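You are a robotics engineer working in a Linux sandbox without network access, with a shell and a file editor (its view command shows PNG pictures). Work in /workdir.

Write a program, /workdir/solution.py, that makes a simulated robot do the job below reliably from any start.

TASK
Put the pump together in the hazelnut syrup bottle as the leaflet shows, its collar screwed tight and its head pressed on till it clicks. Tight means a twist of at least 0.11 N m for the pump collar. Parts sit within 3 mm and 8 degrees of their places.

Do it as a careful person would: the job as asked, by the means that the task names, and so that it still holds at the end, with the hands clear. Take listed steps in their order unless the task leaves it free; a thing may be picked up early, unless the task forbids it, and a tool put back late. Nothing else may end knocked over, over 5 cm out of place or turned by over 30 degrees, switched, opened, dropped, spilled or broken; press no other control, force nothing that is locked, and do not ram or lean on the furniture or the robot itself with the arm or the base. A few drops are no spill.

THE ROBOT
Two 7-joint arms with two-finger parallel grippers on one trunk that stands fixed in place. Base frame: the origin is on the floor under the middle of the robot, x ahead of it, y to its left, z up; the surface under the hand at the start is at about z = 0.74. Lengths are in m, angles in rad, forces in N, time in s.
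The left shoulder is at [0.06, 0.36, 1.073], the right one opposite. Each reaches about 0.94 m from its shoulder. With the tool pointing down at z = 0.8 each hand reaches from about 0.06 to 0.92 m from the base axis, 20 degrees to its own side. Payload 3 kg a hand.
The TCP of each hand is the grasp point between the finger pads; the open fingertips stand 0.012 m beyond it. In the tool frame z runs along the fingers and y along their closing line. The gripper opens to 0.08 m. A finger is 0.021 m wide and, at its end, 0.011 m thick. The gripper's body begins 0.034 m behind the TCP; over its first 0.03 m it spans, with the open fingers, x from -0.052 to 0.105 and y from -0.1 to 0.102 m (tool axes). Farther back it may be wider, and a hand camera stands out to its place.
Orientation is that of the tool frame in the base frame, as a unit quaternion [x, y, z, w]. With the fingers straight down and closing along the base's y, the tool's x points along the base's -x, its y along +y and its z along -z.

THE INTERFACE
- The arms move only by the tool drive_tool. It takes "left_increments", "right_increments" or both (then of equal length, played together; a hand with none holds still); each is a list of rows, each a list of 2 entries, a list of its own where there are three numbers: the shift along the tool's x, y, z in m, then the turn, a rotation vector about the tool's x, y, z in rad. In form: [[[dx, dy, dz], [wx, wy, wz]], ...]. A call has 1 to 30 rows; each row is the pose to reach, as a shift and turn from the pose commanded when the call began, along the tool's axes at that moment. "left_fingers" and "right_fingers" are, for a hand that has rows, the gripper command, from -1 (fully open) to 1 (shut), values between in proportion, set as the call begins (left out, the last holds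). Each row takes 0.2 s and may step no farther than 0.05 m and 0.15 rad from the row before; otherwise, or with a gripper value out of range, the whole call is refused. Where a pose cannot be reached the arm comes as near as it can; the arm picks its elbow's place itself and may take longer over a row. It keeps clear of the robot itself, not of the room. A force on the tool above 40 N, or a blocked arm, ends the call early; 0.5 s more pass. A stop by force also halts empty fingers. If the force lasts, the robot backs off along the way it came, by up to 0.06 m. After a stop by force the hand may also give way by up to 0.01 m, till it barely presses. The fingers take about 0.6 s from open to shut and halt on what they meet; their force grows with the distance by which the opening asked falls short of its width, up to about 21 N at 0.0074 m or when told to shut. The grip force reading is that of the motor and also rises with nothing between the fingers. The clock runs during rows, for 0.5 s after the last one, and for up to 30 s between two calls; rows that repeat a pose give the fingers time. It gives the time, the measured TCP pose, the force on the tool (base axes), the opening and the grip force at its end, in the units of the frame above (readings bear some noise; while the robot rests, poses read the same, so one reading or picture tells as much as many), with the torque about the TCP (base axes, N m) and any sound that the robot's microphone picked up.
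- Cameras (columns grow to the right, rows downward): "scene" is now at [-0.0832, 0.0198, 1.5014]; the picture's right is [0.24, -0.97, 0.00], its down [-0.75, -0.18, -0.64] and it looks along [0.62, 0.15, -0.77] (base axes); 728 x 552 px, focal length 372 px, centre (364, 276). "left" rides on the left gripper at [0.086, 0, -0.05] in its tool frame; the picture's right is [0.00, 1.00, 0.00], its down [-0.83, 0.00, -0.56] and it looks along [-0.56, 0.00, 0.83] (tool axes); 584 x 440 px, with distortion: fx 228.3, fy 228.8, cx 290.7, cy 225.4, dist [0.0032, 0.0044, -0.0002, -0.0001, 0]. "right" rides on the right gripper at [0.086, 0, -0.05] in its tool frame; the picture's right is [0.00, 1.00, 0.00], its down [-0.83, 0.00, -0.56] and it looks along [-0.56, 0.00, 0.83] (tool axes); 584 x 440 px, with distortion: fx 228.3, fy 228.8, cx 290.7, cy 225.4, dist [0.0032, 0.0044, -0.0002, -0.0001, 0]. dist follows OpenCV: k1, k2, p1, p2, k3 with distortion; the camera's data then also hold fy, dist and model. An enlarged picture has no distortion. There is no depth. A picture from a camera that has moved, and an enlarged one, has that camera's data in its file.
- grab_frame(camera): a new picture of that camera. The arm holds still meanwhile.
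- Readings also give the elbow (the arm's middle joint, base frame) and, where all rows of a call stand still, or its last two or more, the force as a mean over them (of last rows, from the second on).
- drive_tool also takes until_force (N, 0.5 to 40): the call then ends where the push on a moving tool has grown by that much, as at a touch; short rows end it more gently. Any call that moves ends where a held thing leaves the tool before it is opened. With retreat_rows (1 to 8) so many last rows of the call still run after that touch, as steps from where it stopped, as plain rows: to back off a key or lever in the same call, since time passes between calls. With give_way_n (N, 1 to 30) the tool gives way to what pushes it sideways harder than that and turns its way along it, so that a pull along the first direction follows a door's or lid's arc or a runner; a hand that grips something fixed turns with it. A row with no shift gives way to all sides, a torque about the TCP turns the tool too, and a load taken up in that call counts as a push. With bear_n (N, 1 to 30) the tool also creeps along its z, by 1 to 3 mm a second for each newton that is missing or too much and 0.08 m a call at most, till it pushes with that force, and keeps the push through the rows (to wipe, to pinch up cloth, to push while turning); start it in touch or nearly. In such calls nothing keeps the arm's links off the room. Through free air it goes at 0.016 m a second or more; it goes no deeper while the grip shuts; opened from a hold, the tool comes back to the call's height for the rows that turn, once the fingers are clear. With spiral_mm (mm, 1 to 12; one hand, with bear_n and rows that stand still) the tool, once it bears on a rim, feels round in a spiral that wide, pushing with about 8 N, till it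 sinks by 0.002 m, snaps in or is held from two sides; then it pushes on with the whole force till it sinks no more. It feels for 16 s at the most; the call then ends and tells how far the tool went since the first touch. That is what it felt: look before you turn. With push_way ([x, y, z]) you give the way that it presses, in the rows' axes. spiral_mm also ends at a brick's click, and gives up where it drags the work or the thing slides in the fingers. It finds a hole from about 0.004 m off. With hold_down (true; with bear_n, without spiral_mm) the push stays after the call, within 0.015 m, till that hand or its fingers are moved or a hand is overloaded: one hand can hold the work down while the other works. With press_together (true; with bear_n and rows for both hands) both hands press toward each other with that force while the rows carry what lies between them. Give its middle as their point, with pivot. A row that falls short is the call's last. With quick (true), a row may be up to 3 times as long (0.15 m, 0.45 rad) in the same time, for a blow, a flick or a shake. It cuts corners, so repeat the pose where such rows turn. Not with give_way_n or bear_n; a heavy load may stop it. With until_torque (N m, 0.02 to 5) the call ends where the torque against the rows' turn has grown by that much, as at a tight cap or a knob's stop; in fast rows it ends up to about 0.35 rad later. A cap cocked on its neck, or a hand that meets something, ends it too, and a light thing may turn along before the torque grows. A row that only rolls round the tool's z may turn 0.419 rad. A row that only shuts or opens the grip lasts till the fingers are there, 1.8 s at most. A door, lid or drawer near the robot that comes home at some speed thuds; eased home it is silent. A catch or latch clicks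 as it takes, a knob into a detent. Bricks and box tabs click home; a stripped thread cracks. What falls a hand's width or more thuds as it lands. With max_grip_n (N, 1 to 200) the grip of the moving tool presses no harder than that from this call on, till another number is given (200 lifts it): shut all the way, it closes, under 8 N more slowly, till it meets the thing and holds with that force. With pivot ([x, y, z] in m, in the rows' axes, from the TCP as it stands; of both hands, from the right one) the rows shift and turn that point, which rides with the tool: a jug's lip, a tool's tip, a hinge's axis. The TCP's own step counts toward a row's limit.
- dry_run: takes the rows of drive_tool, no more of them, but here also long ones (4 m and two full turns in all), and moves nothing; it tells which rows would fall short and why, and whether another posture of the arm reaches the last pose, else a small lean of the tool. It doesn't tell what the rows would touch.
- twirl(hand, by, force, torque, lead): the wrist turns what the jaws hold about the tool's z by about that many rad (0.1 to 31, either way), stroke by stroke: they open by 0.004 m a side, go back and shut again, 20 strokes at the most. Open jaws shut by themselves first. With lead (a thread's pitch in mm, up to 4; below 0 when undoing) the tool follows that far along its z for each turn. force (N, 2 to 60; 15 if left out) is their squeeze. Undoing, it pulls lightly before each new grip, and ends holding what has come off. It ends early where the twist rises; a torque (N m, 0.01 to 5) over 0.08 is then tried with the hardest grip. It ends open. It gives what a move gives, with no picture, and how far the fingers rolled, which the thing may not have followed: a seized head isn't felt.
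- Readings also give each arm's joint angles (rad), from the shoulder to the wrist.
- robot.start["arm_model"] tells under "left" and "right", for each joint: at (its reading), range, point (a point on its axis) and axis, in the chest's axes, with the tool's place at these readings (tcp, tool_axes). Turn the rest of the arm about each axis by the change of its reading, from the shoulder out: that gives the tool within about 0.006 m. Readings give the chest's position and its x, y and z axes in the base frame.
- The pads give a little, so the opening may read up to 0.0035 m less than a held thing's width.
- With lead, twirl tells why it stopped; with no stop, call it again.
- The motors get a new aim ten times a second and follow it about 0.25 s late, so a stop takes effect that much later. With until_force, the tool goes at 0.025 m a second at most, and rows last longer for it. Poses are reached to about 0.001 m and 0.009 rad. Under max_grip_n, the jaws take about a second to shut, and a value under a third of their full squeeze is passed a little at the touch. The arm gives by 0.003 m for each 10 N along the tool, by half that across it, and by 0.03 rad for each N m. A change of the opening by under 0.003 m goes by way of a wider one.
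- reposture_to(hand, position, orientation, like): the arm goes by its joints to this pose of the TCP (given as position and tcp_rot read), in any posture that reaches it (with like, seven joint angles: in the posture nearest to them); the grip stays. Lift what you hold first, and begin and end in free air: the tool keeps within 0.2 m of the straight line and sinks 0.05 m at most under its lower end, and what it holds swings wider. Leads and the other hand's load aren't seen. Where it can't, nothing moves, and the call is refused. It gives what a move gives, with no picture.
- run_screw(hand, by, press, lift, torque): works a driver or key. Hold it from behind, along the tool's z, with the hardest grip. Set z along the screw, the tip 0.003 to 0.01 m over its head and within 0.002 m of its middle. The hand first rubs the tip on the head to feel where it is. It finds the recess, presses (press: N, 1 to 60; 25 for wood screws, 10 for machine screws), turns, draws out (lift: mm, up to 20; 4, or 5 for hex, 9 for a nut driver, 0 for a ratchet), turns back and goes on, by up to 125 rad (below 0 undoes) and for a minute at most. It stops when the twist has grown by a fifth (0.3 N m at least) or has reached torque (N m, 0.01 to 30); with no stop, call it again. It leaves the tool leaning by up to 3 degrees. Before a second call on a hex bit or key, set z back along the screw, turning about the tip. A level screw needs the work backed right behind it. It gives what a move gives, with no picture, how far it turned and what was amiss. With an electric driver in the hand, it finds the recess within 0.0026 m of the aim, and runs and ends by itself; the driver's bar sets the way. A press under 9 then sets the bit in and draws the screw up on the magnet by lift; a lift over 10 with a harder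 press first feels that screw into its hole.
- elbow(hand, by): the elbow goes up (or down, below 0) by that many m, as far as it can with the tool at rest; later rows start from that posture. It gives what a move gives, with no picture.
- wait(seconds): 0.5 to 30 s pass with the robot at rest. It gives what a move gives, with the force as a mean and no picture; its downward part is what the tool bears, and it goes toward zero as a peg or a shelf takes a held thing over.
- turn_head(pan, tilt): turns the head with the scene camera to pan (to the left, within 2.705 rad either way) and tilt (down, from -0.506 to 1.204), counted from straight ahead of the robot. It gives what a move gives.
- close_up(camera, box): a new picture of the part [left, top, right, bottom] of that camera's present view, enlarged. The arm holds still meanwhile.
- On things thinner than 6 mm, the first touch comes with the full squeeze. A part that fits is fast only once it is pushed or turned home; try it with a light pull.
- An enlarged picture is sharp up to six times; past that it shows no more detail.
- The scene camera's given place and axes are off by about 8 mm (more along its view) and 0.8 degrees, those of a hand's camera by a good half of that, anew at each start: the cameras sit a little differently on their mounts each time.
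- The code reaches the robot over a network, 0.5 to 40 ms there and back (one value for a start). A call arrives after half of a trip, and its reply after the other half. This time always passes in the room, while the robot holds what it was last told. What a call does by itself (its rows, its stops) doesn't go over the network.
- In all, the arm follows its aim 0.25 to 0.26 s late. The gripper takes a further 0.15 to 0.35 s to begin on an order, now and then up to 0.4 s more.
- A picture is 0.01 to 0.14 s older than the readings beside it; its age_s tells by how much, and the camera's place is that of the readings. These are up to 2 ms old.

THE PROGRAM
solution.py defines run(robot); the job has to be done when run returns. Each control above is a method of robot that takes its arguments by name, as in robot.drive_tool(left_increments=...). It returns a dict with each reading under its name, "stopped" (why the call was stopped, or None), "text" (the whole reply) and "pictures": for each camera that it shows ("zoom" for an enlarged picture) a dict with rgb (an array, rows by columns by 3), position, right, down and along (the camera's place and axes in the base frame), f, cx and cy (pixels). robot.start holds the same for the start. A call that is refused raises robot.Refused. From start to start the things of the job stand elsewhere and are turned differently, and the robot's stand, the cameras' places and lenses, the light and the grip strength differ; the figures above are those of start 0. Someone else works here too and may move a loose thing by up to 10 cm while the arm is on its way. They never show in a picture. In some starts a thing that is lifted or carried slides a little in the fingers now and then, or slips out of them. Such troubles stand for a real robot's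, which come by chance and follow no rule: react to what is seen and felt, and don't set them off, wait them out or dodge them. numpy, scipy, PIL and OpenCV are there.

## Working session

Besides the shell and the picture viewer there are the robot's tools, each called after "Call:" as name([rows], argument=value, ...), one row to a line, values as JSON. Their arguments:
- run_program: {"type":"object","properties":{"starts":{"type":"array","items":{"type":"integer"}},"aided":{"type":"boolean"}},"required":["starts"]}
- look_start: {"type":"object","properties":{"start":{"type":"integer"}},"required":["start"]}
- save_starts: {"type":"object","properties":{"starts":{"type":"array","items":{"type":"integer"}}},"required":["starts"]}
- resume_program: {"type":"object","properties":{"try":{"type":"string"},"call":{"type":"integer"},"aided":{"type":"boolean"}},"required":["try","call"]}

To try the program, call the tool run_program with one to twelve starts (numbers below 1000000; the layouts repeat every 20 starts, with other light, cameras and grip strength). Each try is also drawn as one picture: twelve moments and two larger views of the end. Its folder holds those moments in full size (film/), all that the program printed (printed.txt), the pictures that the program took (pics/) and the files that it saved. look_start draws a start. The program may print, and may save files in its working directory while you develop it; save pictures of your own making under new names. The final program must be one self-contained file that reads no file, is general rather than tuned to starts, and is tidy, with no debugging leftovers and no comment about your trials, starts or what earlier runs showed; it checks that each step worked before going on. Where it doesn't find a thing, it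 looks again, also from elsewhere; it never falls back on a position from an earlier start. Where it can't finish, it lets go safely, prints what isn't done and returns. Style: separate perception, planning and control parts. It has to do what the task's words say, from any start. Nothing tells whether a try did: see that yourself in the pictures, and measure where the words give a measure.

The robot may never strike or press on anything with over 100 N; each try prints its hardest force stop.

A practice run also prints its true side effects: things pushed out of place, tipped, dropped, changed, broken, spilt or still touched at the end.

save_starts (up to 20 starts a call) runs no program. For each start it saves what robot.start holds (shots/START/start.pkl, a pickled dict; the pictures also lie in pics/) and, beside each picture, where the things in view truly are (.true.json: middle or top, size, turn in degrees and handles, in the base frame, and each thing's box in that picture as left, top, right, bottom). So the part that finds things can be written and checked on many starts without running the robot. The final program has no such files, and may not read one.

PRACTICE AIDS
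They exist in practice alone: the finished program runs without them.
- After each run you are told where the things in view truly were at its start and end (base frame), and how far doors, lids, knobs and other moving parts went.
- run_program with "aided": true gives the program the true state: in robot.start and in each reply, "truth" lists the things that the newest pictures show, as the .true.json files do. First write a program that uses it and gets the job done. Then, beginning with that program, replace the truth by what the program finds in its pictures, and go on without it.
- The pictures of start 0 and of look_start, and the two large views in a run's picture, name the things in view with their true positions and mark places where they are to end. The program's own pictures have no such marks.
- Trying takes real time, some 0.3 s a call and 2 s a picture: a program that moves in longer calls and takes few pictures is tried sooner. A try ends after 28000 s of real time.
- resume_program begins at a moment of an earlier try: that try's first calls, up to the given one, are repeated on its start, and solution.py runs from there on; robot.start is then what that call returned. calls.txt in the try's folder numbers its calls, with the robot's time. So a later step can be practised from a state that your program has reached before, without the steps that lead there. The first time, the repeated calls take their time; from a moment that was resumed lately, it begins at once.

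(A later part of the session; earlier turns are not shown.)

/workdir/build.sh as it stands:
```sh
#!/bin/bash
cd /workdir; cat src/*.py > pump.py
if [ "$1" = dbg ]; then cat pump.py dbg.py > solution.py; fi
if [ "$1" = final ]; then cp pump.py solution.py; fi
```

```bash
cd /workdir; cat src/00_base.py src/10_models.py
```

```text
"""Puts the syrup pump together: barrel, spring, plunger, collar and head, in that order.

The file has these parts: geometry, models of the things, perception, planning, control, the job.
Lengths are in m and angles in rad, in the robot's base frame unless a name or comment says otherwise.
"""
import itertools
import math
from dataclasses import dataclass
from functools import cached_property, partial
from typing import NamedTuple

import cv2
import numpy as np
from scipy.optimize import least_squares
from scipy.spatial.transform import Rotation

MM = 1e-3
DEG = math.pi / 180
UP = np.array([0.0, 0.0, 1.0])


class Setback(Exception):
    """A step did not work out; the job looks again and has another go."""


# ======================================================================================
# Geometry
# ======================================================================================

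def unit(vectors):
    vectors = np.asarray(vectors, float)
    return vectors / np.maximum(np.linalg.norm(vectors, axis=-1, keepdims=True), 1e-12)


def length(vector):
    return float(np.linalg.norm(vector))


def wrap(angle):
    return (angle + math.pi) % math.tau - math.pi


def heading(vector):
    return math.atan2(vector[1], vector[0])


def turn(rotation_vector):
    return Rotation.from_rotvec(rotation_vector).as_matrix()


def turn_of(matrix):
    return Rotation.from_matrix(matrix).as_rotvec()


def about_y(angle):
    c, s = math.cos(angle), math.sin(angle)
    return np.array([[c, 0, s], [0, 1.0, 0], [-s, 0, c]])


def about_z(angle):
    c, s = math.cos(angle), math.sin(angle)
    return np.array([[c, -s, 0], [s, c, 0], [0, 0, 1.0]])


def lattice(*axes):
    """Every combination of the values given for each axis, one combination a row."""
    return np.stack(np.meshgrid(*map(np.atleast_1d, axes), indexing="ij"), -1).reshape(-1, len(axes)).astype(float)


def span(reach, step):
    """Values from -reach to reach that include zero."""
    count = math.ceil(reach / step - 1e-9)
    return np.arange(-count, count + 1) * step


class Pose(NamedTuple):
    """A place p and a rotation matrix R; calling it carries points out of its own frame."""
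    p: np.ndarray
    R: np.ndarray = np.eye(3)

    def __call__(self, points):
        return np.asarray(points) @ self.R.T + self.p

    def __matmul__(self, other):
        return Pose(self(other.p), self.R @ other.R)

    def local(self, points):
        return (np.asarray(points) - self.p) @ self.R

    def inverse(self):
        return Pose(-self.p @ self.R, self.R.T)

    def on_axis(self, height):
        return self.p + height * self.axis

    @property
    def axis(self):
        return self.R[:, 2]

    @property
    def tilt(self):
        return math.acos(np.clip(self.R[2, 2], -1, 1))


# ======================================================================================
# Models of the things
# ======================================================================================

class Shape:
    """A solid of revolution about z with inner rims, and a bent round wire. Measures are given in mm."""

    def __init__(self, profile=(), rims=(), wire=(), wire_radius=0.0):
        self.profile = np.reshape(profile, (-1, 2)) * MM
        self.rims = np.reshape(rims, (-1, 2)) * MM
        self.wire_radius = wire_radius * MM
        self.wire = np.reshape(wire, (-1, 3)) * MM
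        if len(self.wire):
            run = np.r_[0, np.cumsum(np.linalg.norm(np.diff(self.wire, axis=0), axis=1))]
            marks = np.arange(0, run[-1], max(0.9 * MM, self.wire_radius / 3))
            self.wire = np.column_stack([np.interp(marks, run, column) for column in self.wire.T])

    @cached_property
    def skin(self):
        """Points spread over the surface."""
        angles = np.arange(12) * math.tau / 12
        ring = np.column_stack([np.cos(angles), np.sin(angles), 0 * angles])
        points = [ring * radius + z * UP for a, b in zip(self.profile, self.profile[1:])
                  for radius, z in np.linspace(a, b, 2 + int(length(b - a) / (10 * MM)))]
        points += [self.wire[::6] + self.wire_radius * side for side in np.vstack([np.eye(3), -np.eye(3)])]
        return np.vstack(points)

    @cached_property
    def core(self):
        """Points well inside the body, to sample its colour at."""
        if not len(self.profile):
            return self.wire[::5]
        heights = np.linspace(self.profile[0, 1], self.profile[-1, 1], 12)[1:-1]
        sides = np.array([[0.6, 0, 0], [-0.6, 0, 0], [0, 0.6, 0], [0, -0.6, 0]])
        return np.vstack([sides * self.radius_at(z) + z * UP for z in heights] + [self.wire[::2]])

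    @cached_property
    def middle(self):
        """The middle of the bulk."""
        if not len(self.profile) or not self.wire_radius and len(self.wire):
            return (self.wire.min(0) + self.wire.max(0)) / 2
        heights = np.linspace(self.profile[0, 1], self.profile[-1, 1], 100)
        return UP * np.average(heights, weights=self.radius_at(heights) ** 2)

    @cached_property
    def height(self):
        return float(self.skin[:, 2].max())

    def radius_at(self, z):
        heights = self.profile[:, 1] + np.arange(len(self.profile)) * 1e-9
        return np.interp(z, heights, self.profile[:, 0], left=0, right=0)

    def hides(self, points, eye):
        """Which of the points this shape hides from the eye, both given in the shape's frame."""
        rays = unit(eye - points)
        hidden = np.zeros(len(points), bool)
        if len(self.profile):
            size = 0.7 * self.height + self.profile[:, 0].max()
            nearest = np.maximum(((self.height / 2 * UP - points) * rays).sum(1) - size, 0)
            steps = nearest[:, None] + np.r_[np.geomspace(0.8 * MM, 8 * MM, 7), np.linspace(10 * MM, 2 * size, 30)]
            probes = points[:, None] + rays[:, None] * steps[..., None]
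            radius = np.minimum(self.radius_at(probes[..., 2] - 0.1 * MM), self.radius_at(probes[..., 2] + 0.1 * MM))
            hidden |= (np.hypot(probes[..., 0], probes[..., 1]) < radius - 0.15 * MM).any(1)
        if self.wire_radius:
            ahead = rays @ self.wire.T - (rays * points).sum(1)[:, None]
            squared = (self.wire ** 2).sum(1) - 2 * points @ self.wire.T + (points ** 2).sum(1)[:, None]
            hidden |= ((ahead > self.wire_radius) & (squared - ahead ** 2 < (0.93 * self.wire_radius) ** 2)).any(1)
        return hidden

    def contour(self, eye, step):
        """The edges seen from the eye, as points about a step apart and their tangents."""
        pieces = list(self._solid_edges(eye, step)) if len(self.profile) else []
        if len(self.wire):
            stride = max(1, round(step / length(self.wire[1] - self.wire[0])))
            line, along = self.wire[::stride], unit(np.gradient(self.wire, axis=0))[::stride]
            across = unit(np.cross(along, eye - line)) * self.wire_radius
            pieces += [(line + across, along), (line - across, along)]
        points, tangents = (np.vstack(column) for column in zip(*pieces))
        seen = ~self.hides(points, eye)
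        return points[seen], tangents[seen]

    def _solid_edges(self, eye, step):
        outline = np.vstack([[0, self.profile[0, 1]], self.profile, [0, self.profile[-1, 1]]])
        sides = np.diff(outline, axis=0)
        normals = unit(sides[:, ::-1] * [1, -1])
        distance, bearing = max(math.hypot(eye[0], eye[1]), 1e-6), heading(eye)

        def circle(radius, z):
            angles = np.linspace(0, math.tau, max(12, int(math.tau * radius / step)), endpoint=False)
            c, s = np.cos(angles + bearing), np.sin(angles + bearing)
            return angles, np.column_stack([radius * c, radius * s, z + 0 * c]), np.column_stack([-s, c, 0 * c])

        for (radius, z), before, after in zip(self.profile, normals, normals[1:]):
            if before[0] * after[1] - before[1] * after[0] > 0:
                angles, points, tangents = circle(radius, z)
                faces = [n[0] * (distance * np.cos(angles) - radius) + n[1] * (eye[2] - z) > 0 for n in (before, after)]
                yield points[faces[0] != faces[1]], tangents[faces[0] != faces[1]]
        for radius, z in self.rims:
            yield circle(radius, z)[1:]
        for start, side, normal in zip(outline, sides, normals):
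            count = min(int(length(side) / step), 30)
            if count == 0 or abs(normal[0]) < 0.05:
                continue
            cosine = (start[0] - normal[1] / normal[0] * (eye[2] - start[1])) / distance
            line = start + side * ((np.arange(count) + 0.5) / count)[:, None]
            for angle in (bearing + math.acos(cosine), bearing - math.acos(cosine)) if abs(cosine) < 1 else ():
                plane = np.array([[math.cos(angle), math.sin(angle), 0], UP])
                yield line @ plane, np.tile(unit(side) @ plane, (count, 1))


def coil(radius, wire, height, turns, closed):
    """The middle line of a spring whose first and last turns lie closed."""
    laps = np.linspace(0, turns, round(turns * 36) + 1)
    rise = wire * closed
    z = np.interp(laps, [0, closed, turns - closed, turns], [wire / 2, wire / 2 + rise, height - wire / 2 - rise, height - wire / 2])
    return np.column_stack([radius * np.cos(math.tau * laps), radius * np.sin(math.tau * laps), z])


def frame_wire(corners):
    return np.array([*corners, corners[0]], float)


class Grip(NamedTuple):
    """The fingers stay above (way 1) or below (way -1) this height on a part, and find it this wide there."""
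    limit: float
    width: float
    way: int = 1


@dataclass(frozen=True, eq=False)
class Thing:
    """Something to find. It rests at one of the tilts, and on its side its x axis sinks by the dip; both in degrees."""
    name: str
    shape: Shape
    tone: str
    tilts: tuple = (0,)
    dip: float = 0.0

    def rest(self, tilt):
        """The rotation of the thing at rest at that tilt."""
        return turn([tilt * DEG, 0, 0]) @ about_z(-self.dip * DEG * math.sin(tilt * DEG))


@dataclass(frozen=True, eq=False, kw_only=True)
class Part(Thing):
    """A part of the pump. Its foot ends at the seat; the fingers stay over the rim; both count from the table."""
    seat: float
    rim: float
    from_top: Grip
    from_side: Grip = None
    from_foot: Grip = None


TABLE = 0.74
STAND_HEIGHT = 0.012
PLACE_TOLERANCE, ANGLE_TOLERANCE = 0.003, 8 * DEG
THREAD_PITCH = 0.003
THREAD_DEPTH = 0.009
LABEL_RADIUS, LABEL_HEIGHTS, LABEL_HALF_ANGLE = 0.0297, (0.027, 0.077), 71.5 * DEG

LEAFLET = Thing("leaflet", Shape(wire=frame_wire([(0, -210, 0), (0, 210, 0), (153, 210, 265), (153, -210, 265)])), "pale")
STAND = Thing("drying stand", Shape([(9, 12), (9, 67)], wire=frame_wire(
    [(-27, -36, 12), (183, -36, 12), (183, 36, 12), (-27, 36, 12)])), "pale")
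BOTTLE = Thing("bottle", Shape(
    [(26.85, 0), (29.5, 3.1), (29.5, 101), (27.3, 111.3), (17, 124), (14.3, 128.5), (13.95, 128.5), (13.95, 145.5)],
    rims=[(12.2, 145.5)]), "amber")

BARREL = Part("barrel", Shape(
    [(2.95, 0), (2.95, 80.2), (3.55, 80.2), (10.5, 89.35), (10.5, 135.85), (13.4, 135.85), (13.4, 137.7),
     (10.5, 137.7), (10.5, 147)], rims=[(9.25, 147)]), "ivory", tilts=(0, 86.5),
    seat=0.0105, rim=0.146, from_top=Grip(0.1377, 0.021), from_side=Grip(0.112, 0.021))
SPRING = Part("spring", Shape(wire=coil(6.75, 1.4, 36.1, 11, 0.8), wire_radius=0.7), "wiry", tilts=(0, 90),
              seat=0.103, rim=0.1575, from_top=Grip(0.0205, 0.0149), from_side=Grip(0.0185, 0.0149))
PLUNGER = Part("plunger", Shape(
    [(6.65, 0), (7.8, 1.15), (7.8, 13.8), (7, 14), (4.9, 14), (4.9, 52.3), (3.65, 54)]), "blue", tilts=(0, 94.3),
    seat=0.139, rim=0.1575, from_top=Grip(0.034, 0.0098), from_side=Grip(0.028, 0.0098))
COLLAR = Part("collar", Shape(
    [(18.4, 0), (18.4, 18), (15.9, 20), (14.6, 20), (14.6, 31.1), (13, 33.3)],
    rims=[(5.7, 33.3), (15.3, 0)]), "dark", tilts=(0, 180, 90), seat=0.131, rim=0.146,
    from_top=Grip(0.020, 0.0292), from_side=Grip(0.020, 0.0292), from_foot=Grip(0.013, 0.0368, -1))
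HEAD = Part("head", Shape(
    [(8.5, 0), (8.5, 11.7), (13.4, 11.7), (15, 13.3), (15, 23), (12.8, 25.5)], rims=[(5.2, 0)],
    wire=[(14, 0, 18.8), (44, 0, 18.5), (48.3, 0, 16), (51.1, 0, 9)], wire_radius=3.8), "dark",
    tilts=(0, 180, 90, -90), dip=12.7, seat=0.180, rim=0.164,
    from_top=Grip(0.009, 0.030), from_side=Grip(0.0117, 0.017, -1), from_foot=Grip(0.0117, 0.017, -1))
PARTS = (BARREL, SPRING, PLUNGER, COLLAR, HEAD)
```

```bash
cd /workdir; cat src/30_plan.py
```

```text
# ======================================================================================
# Planning: stances, the arms' reach, obstacles, routes and grasps
# ======================================================================================

DOWN = np.diag([-1.0, 1.0, -1.0])
TIP_CORNERS = lattice([-0.0105, 0.0105], 0, FINGERTIP)
FULL_OPENING = 0.08
HOVER = 0.04


class Stance(NamedTuple):
    """Where the TCP is and how the hand is turned.

    At zero angles the fingers point down and the camera is on the robot's side; a lean above zero lowers the camera.
    """
    p: np.ndarray
    yaw: float = 0.0
    lean: float = 0.0
    roll: float = 0.0

    @property
    def tool(self):
        return Pose(self.p, about_z(self.yaw) @ about_y(-self.lean) @ DOWN @ about_z(self.roll))

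    def at(self, p):
        return self._replace(p=np.asarray(p, float))

    def raised(self, height):
        return self.at(self.p + height * UP)

    def matching(self, tool):
        """The stance with this roll, and angles near these, that gives the tool's pose."""
        rotation = tool.R @ about_z(-self.roll) @ DOWN
        yaw = self.yaw + wrap(heading(rotation[:, 1]) - math.pi / 2 - self.yaw)
        forward = about_z(-yaw) @ rotation[:, 0]
        return Stance(tool.p, yaw, self.lean + wrap(math.atan2(forward[2], forward[0]) - self.lean), self.roll)

    def towards(self, goal, step, angle):
        """Evenly spaced stances up to the goal, no farther apart than the step and the angle."""
        start, change = np.r_[self.p, self[1:]], np.r_[goal.p, goal[1:]] - np.r_[self.p, self[1:]]
        count = max(1, math.ceil(max(length(change[:3]) / step,
                                     math.hypot(change[4], abs(change[3]) + abs(change[5])) / angle)))
        return [Stance(row[:3], *row[3:]) for row in start + change * np.arange(1, count + 1)[:, None] / count]


def box_surface(x, y, z, step):
    axes = [np.linspace(low, high, 2 + int((high - low) / step)) for low, high in (x, y, z)]
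    points = lattice(*axes)
    return points[((points == points.min(0)) | (points == points.max(0))).any(1)]


def with_radius(points, radius):
    return np.column_stack([points, np.full(len(points), radius)])


FINGER = np.vstack([lattice(np.linspace(-wide, wide, 5), np.linspace(0, thick, 4), z) for z, wide, thick in MM * np.array(
    [(12, 10.5, 12), (6, 10.5, 14.3), (0, 10.5, 14.3), (-6, 10.5, 16), (-13, 11, 20), (-20, 11, 24), (-28, 11.5, 27)])])
HAND_BODY = np.vstack([
    with_radius(box_surface((-0.044, 0.044), (-0.094, 0.094), (-0.1, -0.042), 0.011), 0.0115),
    with_radius(box_surface((0.05, 0.103), (-0.016, 0.016), (-0.085, -0.038), 0.009), 0.007),
    with_radius(lattice(0, 0, [-0.13, -0.17, -0.21, -0.25]), 0.06),
    with_radius(lattice(0, [-0.065, 0.065], -0.125), 0.04)])


# Balls by their distance from the wrist toward the other arm and toward the elbow, and their radius.
FOREARM = MM * np.array([(0, 0, 58), (30, 0, 58), (60, 0, 58), (92, 0, 58), (75, 60, 52), (60, 120, 52), (40, 180, 60),
                         (0, 250, 65)])


def hand_balls(opening):
    """The hand as balls in the tool's frame, rows of x, y, z and a radius that includes the margin to keep."""
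    finger = FINGER + [0, opening / 2, 0]
    return np.vstack([with_radius(np.vstack([finger, finger * [1, -1, 1]]), 0.001), HAND_BODY])


class Block(NamedTuple):
    """An obstacle: a box with the given half sizes, grown sideways by the radius."""
    pose: Pose
    half: np.ndarray
    radius: float = 0.0

    @classmethod
    def between(cls, low, high, frame=Pose(np.zeros(3)), radius=0.0):
        return cls(frame @ Pose(np.add(low, high) / 2), np.subtract(high, low) / 2, radius)

    def distance(self, points):
        x, y, z = (np.abs(self.pose.local(points)) - self.half).T
        flat = np.hypot(np.maximum(x, 0), np.maximum(y, 0)) + np.minimum(np.maximum(x, y), 0) - self.radius
        return np.hypot(np.maximum(flat, 0), np.maximum(z, 0)) + np.minimum(np.maximum(flat, z), 0)


def blocks_of(thing, pose):
    shape = thing.shape
    if thing is LEAFLET:
        return [Block.between((0, -0.215, 0), (0.2, 0.215, 0.31), pose @ Pose(np.zeros(3), about_y(30 * DEG)))]
    blocks = [Block.between((0, 0, low[1]), (0, 0, high[1]), pose, max(low[0], high[0]))
              for low, high in zip(shape.profile, shape.profile[1:]) if high[1] - low[1] > MM]
    if len(shape.wire):
        blocks += [Block.between(piece.min(0) - shape.wire_radius, piece.max(0) + shape.wire_radius, pose)
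                   for piece in np.array_split(shape.wire, 3 if thing is HEAD else 1)]
    if thing is STAND:
        blocks.append(Block.between((0.054, 0, 0), (0.152, 0, 0.026), pose, 0.012))
    return blocks


ROBOT_BLOCKS = [Block.between((0.06, y, 0), (0.06, y, 1.15), radius=0.1) for y in (-0.36, 0.36)]
NEIGHBOURS_TALL = [Block.between((0.3, 0.52, 0), (1.2, 1.2, 0.98)), Block.between((0.7, 0.42, 0), (1.2, 1.2, 1.02)),
                   Block.between((0.7, -1.2, 0), (1.2, -0.48, 1.02))]
NEIGHBOURS_LOW = [Block.between((0.3, 0.39, 0), (1.2, 1.2, 0.775)), Block.between((0.3, -1.2, 0), (1.2, -0.46, 0.83))]


class Room:
    """The obstacles, made from the known things and the neighbours' workplaces on either side."""

    def __init__(self, known, wary=True):
        self.blocks = [block for thing, pose in known.items() for block in blocks_of(thing, pose)]
        self.blocks += ROBOT_BLOCKS + NEIGHBOURS_TALL + (NEIGHBOURS_LOW if wary else [])
        tops = [pose(thing.shape.skin)[:, 2].max() for thing, pose in known.items() if thing is not LEAFLET]
        self.ceiling = max([TABLE + 0.16, *tops]) + 0.02

    def clearance(self, balls, enough=0.015):
        """The least gap between the balls and the obstacles, up to what counts as enough."""
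        points, radii = balls[:, :3], balls[:, 3]
        if (points[:, 2] - radii).min() < TABLE:
            return -1.0
        middle = (points.min(0) + points.max(0)) / 2
        extent = (np.linalg.norm(points - middle, axis=1) + radii).max()
        near = [block for block in self.blocks if block.distance(middle[None])[0] < extent + enough]
        return min([enough] + [(block.distance(points) - radii).min() for block in near])

    def hand_clearance(self, stance, opening):
        balls = hand_balls(opening)
        return self.clearance(np.column_stack([stance.tool(balls[:, :3]), balls[:, 3]]))

    def route(self, start, goal, load, extra=0.0):
        """Corners of a way up over all loose things, across and down; the load is points in the tool's frame."""
        balls = np.vstack([hand_balls(FULL_OPENING), with_radius(load, 0)])
        depth = max((balls[:, 3] - balls[:, :3] @ stance.tool.R[2]).max()
                    for stance in [start] + start.towards(goal, 1, 0.3))
        safe = self.ceiling + depth + extra
        return [start.raised(max(0, safe - start.p[2])), goal.raised(max(0, safe - goal.p[2])), goal]


class Arm:
    """An arm's kinematics. Like the robot, it follows the tool with the least motion of its joints."""

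    def __init__(self, model, chest):
        self.readings, self.limits = np.array(model["at"]), np.array(model["range"])
        self.points, self.axes = chest(model["point"]), unit(model["axis"]) @ chest.R.T
        self.tool = chest @ Pose(np.array(model["tcp"]), np.array(model["tool_axes"]).T)
        self.skews = np.array([np.cross(np.eye(3), axis) for axis in self.axes])
        self.inward = -np.sign(model["point"][0][1])

    def forward(self, joints):
        """The tool's pose, and a point on and the direction of each joint's axis."""
        angles = (joints - self.readings)[:, None, None]
        turns = np.eye(3) + np.sin(angles) * self.skews + (1 - np.cos(angles)) * self.skews @ self.skews
        rotation, shift, points, axes = np.eye(3), np.zeros(3), np.empty((7, 3)), np.empty((7, 3))
        for k in range(7):
            points[k], axes[k] = rotation @ self.points[k] + shift, rotation @ self.axes[k]
            rotation = rotation @ turns[k]
            shift = points[k] - rotation @ self.points[k]
        return Pose(shift, rotation) @ self.tool, points, axes

    def solve(self, joints, goal):
        """The joints that reach the goal from these, or None where they fall short or come near a limit."""
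        for _ in range(6):
            tool, points, axes = self.forward(joints)
            miss = np.r_[goal.p - tool.p, 0.3 * turn_of(goal.R @ tool.R.T)]
            if length(miss) < 1.5 * MM:
                free = np.minimum(joints - self.limits[:, 0], self.limits[:, 1] - joints)
                return joints if free.min() > 0.08 and joints[3] > 0.65 else None
            slope = np.vstack([np.cross(axes, tool.p - points).T, 0.3 * axes.T])
            joints = joints + slope.T @ np.linalg.solve(slope @ slope.T + 1e-4 * np.eye(6), miss)
        return None

    def forearm(self, joints):
        """The forearm as balls of x, y, z and a radius."""
        tool, points, axes = self.forward(joints)
        inward, back = self.inward * axes[5], -self.inward * axes[4]
        neck = (points[5] + tool.on_axis(tool.local(points[5])[2])) / 2
        return np.vstack([with_radius(points[5] + FOREARM[:, :2] @ [inward, back], FOREARM[:, 2]), [*neck, 0.055]])

    def follow(self, joints, corners, room, opening):
        """The joints at the end of a way through the corners, or None if it is out of reach or blocked."""
        way = [stance for a, b in zip(corners, corners[1:]) for stance in a.towards(b, 0.05, 0.25)]
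        postures = []
        for stance in way:
            joints = self.solve(joints, stance.tool)
            if joints is None:
                return None
            postures.append(joints)
        for stance, posture in zip(way[::-1], postures[::-1]):
            if room.clearance(self.forearm(posture)) < 0:
                return None
            if length((stance.p - corners[0].p)[:2]) > 0.01 and room.hand_clearance(stance, opening) < 0:
                return None
        return joints


class Grasp(NamedTuple):
    """A way to grip a part: the stance, the opening on the way there, the part's width there and its pose in the tool.

    The margin is how far the fingers stay short of the grip's limit.
    """
    stance: Stance
    opening: float
    width: float
    hold: Pose
    margin: float = 0.0


def grip_on(part, pose):
    return part.from_side if is_lying(pose) else part.from_top if pose.axis[2] > 0 else part.from_foot


def grasp_at(part, pose, yaw, lean, spare=0.016, margin=0.8 * MM):
    """The grasp of the resting part at these angles, its fingers opened by the spare beyond the part's width."""
    grip, stance = grip_on(part, pose), Stance(pose.p, yaw, lean)
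    outward, tips = grip.way * pose.axis, TIP_CORNERS @ stance.tool.R.T
    p = pose.on_axis(grip.limit) + outward * ((-tips @ outward).max() + margin)
    floor = pose(part.shape.skin)[:, 2].min() + 1.5 * MM
    stance = stance.at(p).raised(max(0, floor - p[2] - tips[:, 2].min()))
    return Grasp(stance, grip.width + spare, grip.width, stance.tool.inverse() @ pose, margin)


def end_for_end(part, pose):
    return pose @ Pose(part.shape.height * UP, np.diag([1.0, -1.0, -1.0]))


def grasps(part, pose, room, thorough):
    """Yields each free grasp of the resting part with its cost; a thorough search tries more and steeper ones."""
    if grip_on(part, pose) is None:
        return
    leans = span(40 * DEG, 10 * DEG) if thorough else span(30 * DEG, 15 * DEG)
    step = (7.5 if thorough else 15) * DEG
    poses = [pose, end_for_end(part, pose)] if part is SPRING and is_lying(pose) else [pose]
    if is_lying(pose):
        yaws, leans = heading(pose.axis) + np.array([0, math.pi]), leans * 2 / 3
    elif part is HEAD and pose.axis[2] > 0:
        yaws = heading(pose.R[:, 0]) + np.add.outer([0, math.pi], span(30 * DEG, step)).ravel()
    else:
        yaws = span(math.pi, step)[1:]
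    for each, yaw, lean in itertools.product(poses, yaws, leans):
        for margin, spare in itertools.product((0.8 * MM, 5 * MM)[:1 + thorough], (0.016, 0.009)):
            grasp = grasp_at(part, each, wrap(yaw), lean, spare, margin)
            gap = room.hand_clearance(grasp.stance, grasp.opening)
            if gap > 0:
                yield 4 * abs(lean) + 150 * max(0, 0.009 - gap) + 60 * (0.016 - spare) + 100 * margin, grasp
            if gap > 0.003 or gap < -0.008:
                break


def regrasp(part, pose, grasp):
    """The same kind of grasp for the part's newly measured pose."""
    before = grasp.stance.tool @ grasp.hold
    if before.axis @ pose.axis < 0:
        pose = end_for_end(part, pose)
    column = 2 if is_lying(pose) else 0
    turned = wrap(heading(pose.R[:, column]) - heading(before.R[:, column])) if column or part is HEAD else 0
    return grasp_at(part, pose, grasp.stance.yaw + turned, grasp.stance.lean, grasp.opening - grasp.width, grasp.margin)


def centred(hold):
    """The hold after the flat pads have pushed the part's axis into the plane between them."""
    axis = unit(hold.axis * [1, 0, 1])
    return Pose(hold.p * [1, 0, 1], turn(np.cross(hold.axis, axis)) @ hold.R)


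def backed(stance, distance):
    return stance.at(stance.p - distance * stance.tool.axis)


def takings(part, pose, yaw):
    """The grasps, best first, of a hand at about that yaw on the top of a part that is held out level."""
    level = Stance(pose.on_axis(part.from_top.limit + FINGERTIP + 0.005),
                   yaw + wrap(heading(pose.axis) - yaw), -math.acos(pose.axis[2]))
    spout = heading(level.tool.R.T @ pose.R[:, 0])
    rolls = wrap(np.add.outer([0, math.pi], span(20 * DEG, 10 * DEG)).ravel() + spout) if part is HEAD else [0.0]
    stances = [level._replace(roll=roll) for roll in sorted(rolls, key=lambda r: abs(r) + 2 * abs(math.sin(r - spout)))]
    return [Grasp(stance, part.from_top.width + 0.02, part.from_top.width, stance.tool.inverse() @ pose)
            for stance in stances]


def upright_lean(hold):
    """The lean of the hand at which the held part stands upright."""
    return math.atan2(-hold.axis[0], -hold.axis[2])


def carrying(hold, yaw, foot):
    """The stance at this yaw that holds the part upright with its foot at that place."""
    stance = Stance(np.zeros(3), yaw, upright_lean(hold))
    return stance.at(foot - stance.tool(hold.p))


def spout_yaw(hold, spout):
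    """The hand's yaw at which the upright head's spout has that heading."""
    return wrap(spout - heading(carrying(hold, 0, np.zeros(3)).tool.R @ hold.R[:, 0]))


def release_height(part, hold):
    """The height of the part's foot when it is let go: at its seat, unless the fingers would meet the rim first."""
    tips = carrying(hold, 0, np.zeros(3)).tool(TIP_CORNERS)[:, 2].min()
    return TABLE + max(part.seat + (THREAD_DEPTH if part is COLLAR else 0), part.rim + 1.2 * MM - tips)


def placings(hold, foot, near, spout=None):
    """Stances that hold the part upright on the foot, those near the given yaw first."""
    yaws = span(300 * DEG, 20 * DEG) if spout is None else spout_yaw(hold, spout) + span(math.tau, math.tau)
    return [carrying(hold, yaw, foot) for yaw in sorted(yaws, key=lambda yaw: abs(yaw - near))]


def righting(pose, seat, yaw):
    """The stance at this yaw that grips the head as it leans on the pump, and the one that holds it upright on the seat."""
    goal, forward = grasp_at(HEAD, Pose(seat), yaw, 0).stance, about_z(yaw)[:, 0]
    offset = (pose.on_axis(goal.p[2] - seat[2]) - goal.p) @ forward
    return Stance(goal.p + offset * forward, yaw, -math.asin(pose.axis @ forward)), goal


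def free_spots(room):
    """Places on the table to set a part down on, the roomiest first."""
    spots = lattice(np.arange(0.42, 0.62, 0.04), span(0.16, 0.04), TABLE)
    gaps = [room.clearance(with_radius(spot + np.outer([0.005, 0.05, 0.1], UP), 0), 0.11) for spot in spots]
    return spots[np.argsort(np.abs(spots[:, 1]) / 10 - np.array(gaps))][:8]
```

```bash
cd /workdir; cat src/40_control.py src/55_choose.py
```

```text
# ======================================================================================
# Control: the hands and their cameras
# ======================================================================================

FAST, GENTLE, CREEP = 0.035, 0.012, 0.003
CALIBRATION_BOXES = {0.04: ([100, 265, 332, 440], [252, 265, 484, 440]),
                     FULL_OPENING: ([60, 265, 292, 440], [292, 265, 524, 440])}


class Hand:
    """One arm with its gripper and camera. It keeps its stance, and the part that it holds with that part's hold."""

    def __init__(self, robot, side, readings):
        self.robot, self.side, self.readings = robot, side, readings
        self.sign = 1 if side == "left" else -1
        chest = Pose(np.array(readings["chest position"]), np.array(readings["chest axes"]).T)
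        self.arm = Arm(readings["arm_model"][side], chest)
        self.stance = Stance(np.zeros(3)).matching(self.tool)
        self.lookout = Stance(np.array([0.35, 0.17 * self.sign, 1.09]))
        self.rest = Stance(np.array([0.36, 0.55 * self.sign, 1.15]))
        self.ready_joints = self.joints
        self.part = self.hold = None
        self.lens = robot.start["pictures"][side]
        self.mount = self.stated_mount = self.tool.inverse() @ stated_pose(self.lens)

    def read(self, name):
        return np.array(self.readings[f"{self.side}_{name}"], float)

    @property
    def tool(self):
        return Pose(self.read("position"), Rotation.from_quat(self.read("tcp_rot")).as_matrix())

    @property
    def joints(self):
        return self.read("joint angles")

    @property
    def width(self):
        return float(self.read("width"))

    @property
    def foot(self):
        return self.tool(self.hold.p)

    @property
    def load(self):
        return self.hold(self.part.shape.skin) if self.part else np.zeros((0, 3))

    def spare_turn(self, way):
        """How far the wrist of the hand pointing down can still turn counterclockwise (1) or clockwise (-1)."""
        way *= self.sign
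        return way * (self.arm.limits[6, int(way > 0)] - self.joints[6]) - 0.3

    def drive(self, rows, opening=None, near=None, **options):
        """Plays rows of shift and turn; tells whether the call ran to its end."""
        options[f"{self.side}_increments"] = [[list(map(float, half)) for half in row] for row in rows]
        if opening is not None:
            options[f"{self.side}_fingers"] = 1 - 2 * min(opening, FULL_OPENING) / FULL_OPENING
        self.readings.update(self.robot.drive_tool(**options))
        tool = self.tool
        nearest = min(near or [self.stance], key=lambda s: length(s.p - tool.p) + length(s.tool.R - tool.R))
        self.stance = nearest.matching(tool)
        return not self.readings["stopped"]

    def stay(self, rows=1, **options):
        return self.drive(np.zeros((rows, 2, 3)), **options)

    def move(self, *corners, step=FAST, **options):
        """Goes straight from corner to corner; tells whether it was not stopped on the way."""
        way = []
        for corner in corners:
            leg = (way[-1] if way else self.stance).towards(corner, step, 0.12)
            way += way[-1:] * (len(leg) > 1) + leg
        askew = turn_of(self.stance.tool.R.T @ self.tool.R)
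        count = int(length(askew) / 0.03) * (length(askew) > 0.03)
        if count:
            self.drive([((0, 0, 0), -askew * (k + 1) / count) for k in range(min(count, 30))])
        for first in range(0, len(way), 22):
            tool, batch = self.tool, way[first:first + 22]
            rows = [(tool.local(stance.p), turn_of(tool.R.T @ stance.tool.R)) for stance in batch]
            if not self.drive(rows, near=batch, **options):
                return False
        return True

    def go(self, *corners, step=FAST, **options):
        """A move through free air, which has to arrive."""
        if not self.move(*corners, step=step, **options):
            raise Setback(f"the {self.side} hand was stopped: {self.readings['stopped']}")
        if length(self.tool.p - corners[-1].p) > 0.008:
            raise Setback(f"the {self.side} hand fell short")

    def settle(self, goal):
        """Goes to the goal and corrects what is left of the arm's error."""
        for _ in range(4):
            self.go(goal, step=GENTLE)
            if length(self.tool.p - goal.p) < 0.4 * MM:
                break

    def way_to(self, goal, room, opening, start=None, joints=None, load=None):
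        """The corners of a free way to the goal and the joints there, or None."""
        start, joints = start or self.stance, self.joints if joints is None else joints
        for extra in (0, 0.08):
            corners = room.route(start, goal, self.load if load is None else load, extra)
            end = self.arm.follow(joints, [start] + corners, room, opening)
            if end is not None:
                return corners, end
        return None

    def can_reach(self, goal, room, opening, load=None):
        """Whether there is a free way to the goal from the ready posture."""
        return self.way_to(goal, room, opening, self.lookout, self.ready_joints, load) is not None

    def travel(self, goal, room, then=None):
        """Goes over the loose things to the goal, in a posture that also lets it go on to the grasp, if one is given.

        Where there is no direct way, it goes by way of the ready posture.
        """
        for last in (False, True):
            way = self.way_to(goal, room, self.width)
            if way and (then is None or self.arm.follow(way[1], [goal, then.stance], room, then.opening) is not None):
                return self.go(*way[0])
            if not last:
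                self.straighten(room)
        raise Setback(f"the {self.side} hand has no way to its goal")

    def straighten(self, room):
        """Rises and takes the ready posture at the lookout."""
        self.move(room.route(self.stance, self.lookout, self.load, 0.13)[0])
        orientation = Rotation.from_matrix(self.lookout.tool.R).as_quat()
        try:
            self.readings.update(self.robot.reposture_to(hand=self.side, position=self.lookout.p.tolist(),
                                                         orientation=orientation.tolist(), like=self.ready_joints.tolist()))
        except self.robot.Refused as refusal:
            raise Setback(f"the {self.side} arm cannot take its ready posture: {refusal}")
        self.stance = self.lookout.matching(self.tool)

    def set_opening(self, opening):
        """Opens or shuts the fingers and waits till they rest."""
        self.stay(opening=opening)
        for _ in range(3):
            before = self.width
            self.stay()
            if abs(self.width - before) < 0.3 * MM:
                break

    def grip(self, width):
        """Shuts the fingers; tells whether something about that wide is between them."""
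        self.set_opening(0)
        return -0.004 < self.width - width < 0.003

    def still_holds(self):
        self.stay(3)
        return self.width > 0.003

    def let_go(self, spare=0.014):
        self.part = self.hold = None
        self.set_opening(self.width + spare)

    def bear(self, push, rows=8):
        """Changes to pushing with that force along the tool, giving way to whatever pushes back sideways."""
        self.stay(rows, bear_n=push, give_way_n=1)

    def roll(self, angle, step, **options):
        """Turns about the tool's own axis, clockwise from above; gives how far it came, and whether all the way."""
        count = int(np.clip(abs(angle) / step + 1e-6, 1, 30))
        step, start = math.copysign(step, angle), self.stance
        way = [start._replace(yaw=start.yaw - step * k) for k in range(count + 1)]
        arrived = self.drive([((0, 0, 0), (0, 0, step * k)) for k in range(1, count + 1)], near=way, **options)
        return start.yaw - self.stance.yaw, arrived

    def view(self, picture, whole=None):
        tool = stated_pose(picture) @ self.stated_mount.inverse()
        return View(picture, tool, self.mount, self.width + (MM if self.part else 0), whole)

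    def whole_view(self):
        return self.view(self.robot.grab_frame(camera=self.side)["pictures"][self.side])

    def close_view(self, points, margin, whole=None):
        """An enlarged picture of the points, with so much room round them."""
        lens = View(self.lens, self.tool, self.mount, self.width)
        pixels = np.clip(lens.project(points), 0, lens.size)
        needed = np.ptp(pixels, axis=0) + 2 * margin * lens.scale(np.mean(points, 0))
        half = lens.size / 2 * np.clip((needed / lens.size).max(), 1 / 6, 0.95)
        centre = np.clip((pixels.min(0) + pixels.max(0)) / 2, half, lens.size - half)
        box = np.rint(np.r_[centre - half, centre + half]).astype(int).tolist()
        return self.view(self.robot.close_up(camera=self.side, box=box)["pictures"]["zoom"], whole)

    def calibrate(self):
        """Finds the camera's true mount from the own fingers; tells whether that worked."""
        shots = []
        for opening, boxes in CALIBRATION_BOXES.items():
            self.set_opening(opening)
            shots += [(self.robot.close_up(camera=self.side, box=box)["pictures"]["zoom"], opening) for box in boxes]
        whole = self.robot.grab_frame(camera=self.side)["pictures"][self.side]
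        mount, _ = refine_mount([(whole, FULL_OPENING)], rough_mount(whole, self.mount, FULL_OPENING), (5, 4))
        mount, share = refine_mount(shots, mount, (6, 4, 4))
        if share > 0.55:
            self.mount = mount
        return share > 0.55



# ======================================================================================
# Planning: which hand does what
# ======================================================================================

TURNING_COST, RELAY_COST = 1.5, 5.0


def upside_down(hold):
    return hold.axis[2] > 0.7


class Planner:
    """Chooses hands, grasps and stances for the scene as it is known. It remembers the grasps that it gave out."""

    def __init__(self, scene, hands):
        self.scene, self.hands = scene, hands
        self.tried = []

    def grasp(self, part, worker, spout):
        """The hand and grasp that get the resting part to its place at the least cost, and the room planned in."""
        least, best, detours = math.inf, None, {}
        for thorough in (False, True):
            room = self.scene.room(wary=not thorough, without=part)
            for cost, hand, grasp in sorted(self._options(part, room, thorough, worker), key=lambda option: option[0]):
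                kind = (hand, round(upright_lean(grasp.hold), 1), part is HEAD and round(spout_yaw(grasp.hold, 0), 1))
                if cost + detours.get(kind, 0) >= least or not hand.can_reach(grasp.stance, room, grasp.opening):
                    continue
                if kind not in detours:
                    detours[kind] = self._detour(hand, part, grasp.hold, spout)
                if cost + detours[kind] < least:
                    least, best = cost + detours[kind], (hand, grasp, room)
            if least < 4:
                break
        if best is None:
            raise Setback(f"no hand can grip the {part.name} where it is")
        self.tried.append((best[0], best[1].stance))
        return best

    def _options(self, part, room, thorough, worker):
        pose, bottle = self.scene.poses[part], self.scene.poses[BOTTLE]
        core = bottle.local(pose(part.shape.core))
        for (cost, grasp), hand in itertools.product(grasps(part, pose, room, thorough), self.hands):
            eye = (grasp.stance.raised(HOVER).tool @ hand.mount).p
            cost += 3 * BOTTLE.shape.hides(core, bottle.local(eye)).mean() + 0.3 * (hand is not worker) + thorough
            cost -= 1.5 * hand.sign * (pose.p[1] + bottle.p[1])
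            cost += 2 * sum(other is hand and length(stance.p - grasp.stance.p) < 0.02
                            and length(stance.tool.R - grasp.stance.tool.R) < 0.5 for other, stance in self.tried)
            for yaw in grasp.stance.yaw + span(math.tau, math.tau):
                if -4.6 < yaw * hand.sign < 2.0:
                    yield cost + 0.25 * abs(yaw), hand, grasp._replace(stance=grasp.stance._replace(yaw=yaw))

    def _detour(self, hand, part, hold, spout):
        """The cost of the extra steps that it takes to get the part from this hold to its place."""
        if upside_down(hold):
            return 0.0 if self.meeting(hand, part, hold) else math.inf
        if part is HEAD and self.delivery(hand, part, hold, spout):
            return 0.0
        return TURNING_COST * (part is HEAD) if self.delivery(hand, part, hold) else RELAY_COST

    def delivery(self, hand, part, hold, spout=None):
        """A stance within reach that holds the part over the bottle, with the spout at that heading if one is given."""
        room = self.scene.room()
        options = placings(hold, self.scene.mouth + 0.002 * UP, hand.stance.yaw * (hand.part is part), spout)
        direct = (stance for stance in options if hand.part is part and hand.way_to(stance, room, 0.04))
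        roundabout = (stance for stance in options if hand.can_reach(stance, room, 0.04, hold(part.shape.skin)))
        return next(itertools.chain(direct, roundabout), None)

    def meeting(self, giver, part, hold):
        """The stance in which the giver offers the part's top, and the grasp of the other hand that faces it."""
        taker, room = self.hands[giver is self.hands[0]], self.scene.room()
        offer = Stance(np.array([0.45, 0.01 * giver.sign, 1.12]), math.pi / 2 * giver.sign,
                       wrap(upright_lean(hold) + math.pi / 2))
        if giver.can_reach(offer, room, 0.04):
            for grasp in takings(part, offer.tool @ hold, -offer.yaw):
                if taker.can_reach(backed(grasp.stance, 0.07), room, grasp.opening):
                    return offer, grasp
        return None

    def outlook(self, hand, height):
        """A stance within reach that points down over the bottle at that height, turned as little as may be."""
        room, place = self.scene.room(), np.r_[self.scene.mouth[:2], height]
        options = [Stance(place, hand.stance.yaw + turned) for turned in sorted(span(math.pi, 30 * DEG), key=abs)]
        return next((stance for stance in options if hand.way_to(stance, room, hand.width)), Stance(place))

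    def landing(self, hand):
        """A stance within reach that holds the hand's part just over a free spot of the table, as it would rest there."""
        room, lean = self.scene.room(), (upright_lean(hand.hold) + math.pi / 4) % (math.pi / 2) - math.pi / 4
        for spot, turned in itertools.product(free_spots(room), sorted(span(math.pi, 30 * DEG), key=abs)):
            stance = Stance(np.zeros(3), hand.stance.yaw + turned, lean)
            load = stance.tool(hand.load)
            stance = stance.at(spot + 0.01 * UP - np.r_[load[:, :2].mean(0), load[:, 2].min()])
            if hand.way_to(stance, room, hand.width + 0.014):
                return stance
        raise Setback(f"there is no place to set the {hand.part.name} down")
```

```bash
cd /workdir; cat src/50_scene.py; ./build.sh dbg; cat summ.py
```

```text
# ======================================================================================
# The scene: what is known of the things, kept up to date through the hands' cameras
# ======================================================================================

SURE = {BOTTLE: 0.45, BARREL: 0.4, SPRING: 0.38, PLUNGER: 0.7, COLLAR: 0.5, HEAD: 0.5}
SEARCH_ORDER = (LEAFLET, STAND, BOTTLE, BARREL, HEAD, COLLAR, PLUNGER, SPRING)


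class Scene:
    """The poses of the things that stand about, and of the parts that are in the bottle."""

    def __init__(self):
        self.poses = {}
        self.fitted = []

    def room(self, wary=True, without=None):
        return Room({thing: pose for thing, pose in self.poses.items() if thing is not without}, wary)

    def screens(self, thing, hand=None):
        """What may hide the thing: the other things, and the part in that hand."""
        known = {other: pose for other, pose in self.poses.items() if other is not SPRING or other not in self.fitted}
        return screens_of(known, thing) + ([(hand.part.shape, hand.tool @ hand.hold)] if hand and hand.part else [])

    def put_bottle(self, pose):
        """Notes the bottle's pose; what is in it goes along."""
        shift = (pose.p - self.poses.get(BOTTLE, pose).p) * [1, 1, 0]
        self.poses[BOTTLE] = Pose(np.r_[pose.p[:2], TABLE])
        for part in self.fitted:
            self.poses[part] = Pose(self.poses[part].p + shift, self.poses[part].R)

    def seat_of(self, part):
        return self.poses[BOTTLE].p + part.seat * UP

    @property
    def tip(self):
        """The thing whose top the next part goes onto or into."""
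        return PLUNGER if PLUNGER in self.fitted else BARREL if BARREL in self.fitted else BOTTLE

    @property
    def mouth(self):
        return self.poses[self.tip].on_axis(self.tip.shape.height)

    def survey(self, hands, things):
        """Checks or finds the things from where the hands are; gives those that were not found."""
        wholes, missing = [hand.whole_view() for hand in hands], []
        for thing in (thing for thing in SEARCH_ORDER if thing in things):
            if thing in self.poses and self._still_there(hands, thing):
                continue
            known = {other: pose for other, pose in self.poses.items()
                     if other is not thing and (thing is not BOTTLE or other not in self.fitted)}
            pose = self._spot(hands, wholes, thing, known)
            if pose is None:
                missing.append(thing)
                if thing is not BOTTLE:
                    self.poses.pop(thing, None)
            elif thing is BOTTLE:
                self.put_bottle(pose)
            else:
                self.poses[thing] = pose
        return missing

    def _still_there(self, hands, thing):
        if thing is LEAFLET:
            return True
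        pose = self.poses[thing]
        for hand in hands:
            view = hand.close_view(pose(thing.shape.skin), 0.02)
            match = track(view, thing, pose, self.screens(thing, hand), 4 * MM)
            if match.visible > 0.5 and match.support > (0.45 if thing is SPRING else 0.55):
                return length(match.pose.p - pose.p) < 0.005
        return False

    def _spot(self, hands, wholes, thing, known):
        if thing in (LEAFLET, STAND):
            score, pose = max(seeds(thing, wholes, known, 1), default=(0, None), key=lambda seed: seed[0])
            if score < 0.55:
                return None
            if thing is LEAFLET:
                return Pose(pose((0.01, 0, 0)), pose.R)
            matches = [track(hand.close_view(pose(thing.shape.skin), 0.02), thing, pose, [], 8 * MM) for hand in hands]
            return max(matches, key=lambda match: match.support * match.visible).pose
        best = (0.0, None)
        for first, view, point in self._leads(hands, wholes, thing, known):
            size = thing.shape.height / 2 + 0.05
            others = [hand.close_view([point], size, whole) for hand, whole in zip(hands, wholes) if hand is not first]
            best = max(best, identify([view] + others, thing, point, known), key=lambda verdict: verdict[0])
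            if best[0] > SURE[thing]:
                break
        return best[1] if best[0] > 0.65 * SURE[thing] else None

    @staticmethod
    def _leads(hands, wholes, thing, known):
        """Yields places worth a close look, each with the hand that saw it and that hand's enlarged picture."""
        size = thing.shape.height / 2 + 0.05
        if thing is BOTTLE or thing is BARREL and STAND in known:
            feet = ([pose.p for _, pose in seeds(thing, wholes, known, 2)] if thing is BOTTLE
                    else [known[STAND].p + STAND_HEIGHT * UP])
            for foot, (hand, whole) in itertools.product(feet, zip(hands, wholes)):
                yield hand, hand.close_view([foot + thing.shape.height / 2 * UP], size, whole), foot + thing.shape.middle
        if thing is BOTTLE:
            return
        leads = [(score, pose.p + 0.014 * UP, hand, whole) for hand, whole in zip(hands, wholes)
                 for score, pose in seeds(thing, [whole], known, 8 if thing is SPRING else 3) if score > 0.25]
        examined = []
        for _, point, hand, whole in sorted(leads, key=lambda lead: -lead[0]):
            if any(other is hand and view.contains(view.project(point + lattice([-0.02, 0.02], [-0.02, 0.02], 0))).all()
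                   for other, view in examined):
                continue
            view = hand.close_view([point], size, whole)
            examined.append((hand, view))
            for score, pose in seeds(thing, [view], known, 2 if thing is SPRING else 1):
                if score > (0.5 if thing is SPRING else 0.3):
                    yield hand, view, pose.p + 0.014 * UP

    def check_bottle_roughly(self, hand):
        """Makes sure that the bottle shows nowhere but where it is known to be."""
        known = {thing: self.poses[thing] for thing in (LEAFLET, BOTTLE)}
        for score, pose in seeds(BOTTLE, [hand.whole_view()], known, 2):
            if score > 0.6 and 0.03 < length(pose.p - self.poses[BOTTLE].p) < 0.12:
                raise Setback("the bottle has been moved")

    def check_stand(self, hand):
        pose = self.poses[STAND]
        match = track(hand.close_view(pose(STAND.shape.skin), 0.01), STAND, pose, self.screens(STAND, hand), 4 * MM)
        if match.visible > 0.4 and match.support > 0.6:
            self.poses[STAND] = match.pose

    def check_part(self, hand, part, reach):
        """Measures a loose part anew from close by."""
        pose = self.poses[part]
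        view = hand.close_view(pose(part.shape.skin), reach + 0.008)
        slack = leeway(2, 0.2, 2 if part is BARREL else 0.5, 10)
        starts = [pose] + [other for other in supported(view, part, pose, self.poses) if abs(other.p[2] - pose.p[2]) > 0.006]
        matches = [track(view, part, start, self.screens(part), reach, slack) for start in starts]
        match = max(matches, key=lambda match: match.support + 0.03 * (match is matches[0]))
        if match.visible < 0.25:
            return pose
        if match.support < 0.3:
            raise Setback(f"the {part.name} is not where it was")
        self.poses[part] = match.pose
        return match.pose

    def check_bottle(self, hand, reach=6 * MM):
        pose = self.poses[BOTTLE]
        view = hand.close_view(pose(BOTTLE.shape.skin), reach + 0.005)
        match = track(view, BOTTLE, pose, self.screens(BOTTLE, hand), reach, leeway(2, 0.1, 0.1, 5))
        if match.visible > 0.25:
            if match.support < 0.3:
                raise Setback("the bottle is not where it was")
            self.put_bottle(match.pose)
        return view

    def check_label(self, hand):
        """Measures the heading of the label's middle; None where no edge of it shows."""
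        view = self.check_bottle(hand, 3 * MM)
        return label_heading(view, self.poses[BOTTLE])

    def check_mouth(self, hand):
        """Measures the bottle and then the top of what is in it."""
        self.check_bottle(hand)
        if self.tip is BOTTLE:
            return
        view = hand.close_view([self.mouth, self.mouth - (0.05 if COLLAR in self.fitted else 0.02) * UP], 0.018)
        for part in [COLLAR] * (COLLAR in self.fitted) + [self.tip]:
            slack = leeway(1.5, 0.2, 2 if part is PLUNGER else 0.5, 5)
            match = track(view, part, self.poses[part], self.screens(part, hand), 3 * MM, slack)
            if match.visible > 0.5 and match.support < 0.3:
                raise Setback(f"the {part.name} does not show in the bottle")
            if match.visible > 0.2 and match.support > 0.35:
                self.poses[part] = match.pose

    def check_hold(self, hand):
        """Measures how the hand holds its part; tells whether that shows in the fingers."""
        view = hand.close_view(hand.tool(hand.load), 0.014)
        view.tool, view.camera = Pose(np.zeros(3)), hand.mount
        match = find_hold(view, hand.part, hand.hold)
        if match.support > 0.25:
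            hand.hold = match.pose
        return match.support > 0.25

    def check_spring(self, hand):
        """Tells whether coils show in the barrel, which the camera has to look down into."""
        view = hand.close_view([self.mouth], 0.02)
        match = track(view, BARREL, self.poses[BARREL], self.screens(BARREL), 2 * MM)
        disc = lattice(span(6 * MM, 0.3 * MM), span(6 * MM, 0.3 * MM), BARREL.shape.height)
        pixels = view.project(match.pose(disc[np.hypot(disc[:, 0], disc[:, 1]) < 6 * MM]))
        share = sample(fine_detail(view, 0.5 * MM * view.scale(self.mouth)), pixels).mean()
        print("   coils", share)
        return match.support > 0.3 and share > 0.12

    def check_seat(self, hand, part, rises, spouts=(0,)):
        """Measures a part in the bottle, at one of the rises over its seat; gives its pose, or None."""
        self.check_bottle(hand)
        seat = self.seat_of(part)
        poses = [Pose(seat, about_z(spout)) for spout in spouts]
        points = np.vstack([pose(part.shape.skin) + rise * UP for pose in poses for rise in (rises[0], rises[-1])])
        view, screens = hand.close_view(points[points[:, 2] > TABLE + 0.13], 0.012), self.screens(part)
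        changes = lattice(span(3 * MM, MM), span(3 * MM, MM), rises, 0, 0, 0)
        matches = [track(view, part, start, screens, 1.6 * MM, leeway(0.7, 2, 3, 10), span(2 * MM, MM))
                   for _, start in scan(view, part.shape, poses, changes, 0.8 * MM, 3, screens=screens)]
        match = max(matches, key=lambda match: match.support, default=Match(poses[0], 0.0, 0.0))
        return match.pose if match.support > 0.42 else None

import sys,glob,re
for d in sorted(glob.glob('runs/%s_*'%sys.argv[1])):
    L=open(d+'/printed.txt').read().split('\n'); print('==',d)
    for l in L:
        if re.search(r'Could not|While|Not done|put together|Traceback|Error|reposture|lined|hand_over|set_down|adjust_head|rim \[',l) or 'heard' in l and 'snap' not in l or 'stopped:' in l and not re.search('as was asked|amount asked',l): print('  ',l.strip()[:150])
        m=re.search(r'hold (\w+) su (\S+) vi \S+ moved \[(.*?)\] pitch (\S+)',l)
        if m and (max(abs(float(x)) for x in m.group(3).split())>2.5 or float(m.group(2))<0.5 or abs(float(m.group(4)))>4): print('  ',l.strip()[:150])
```

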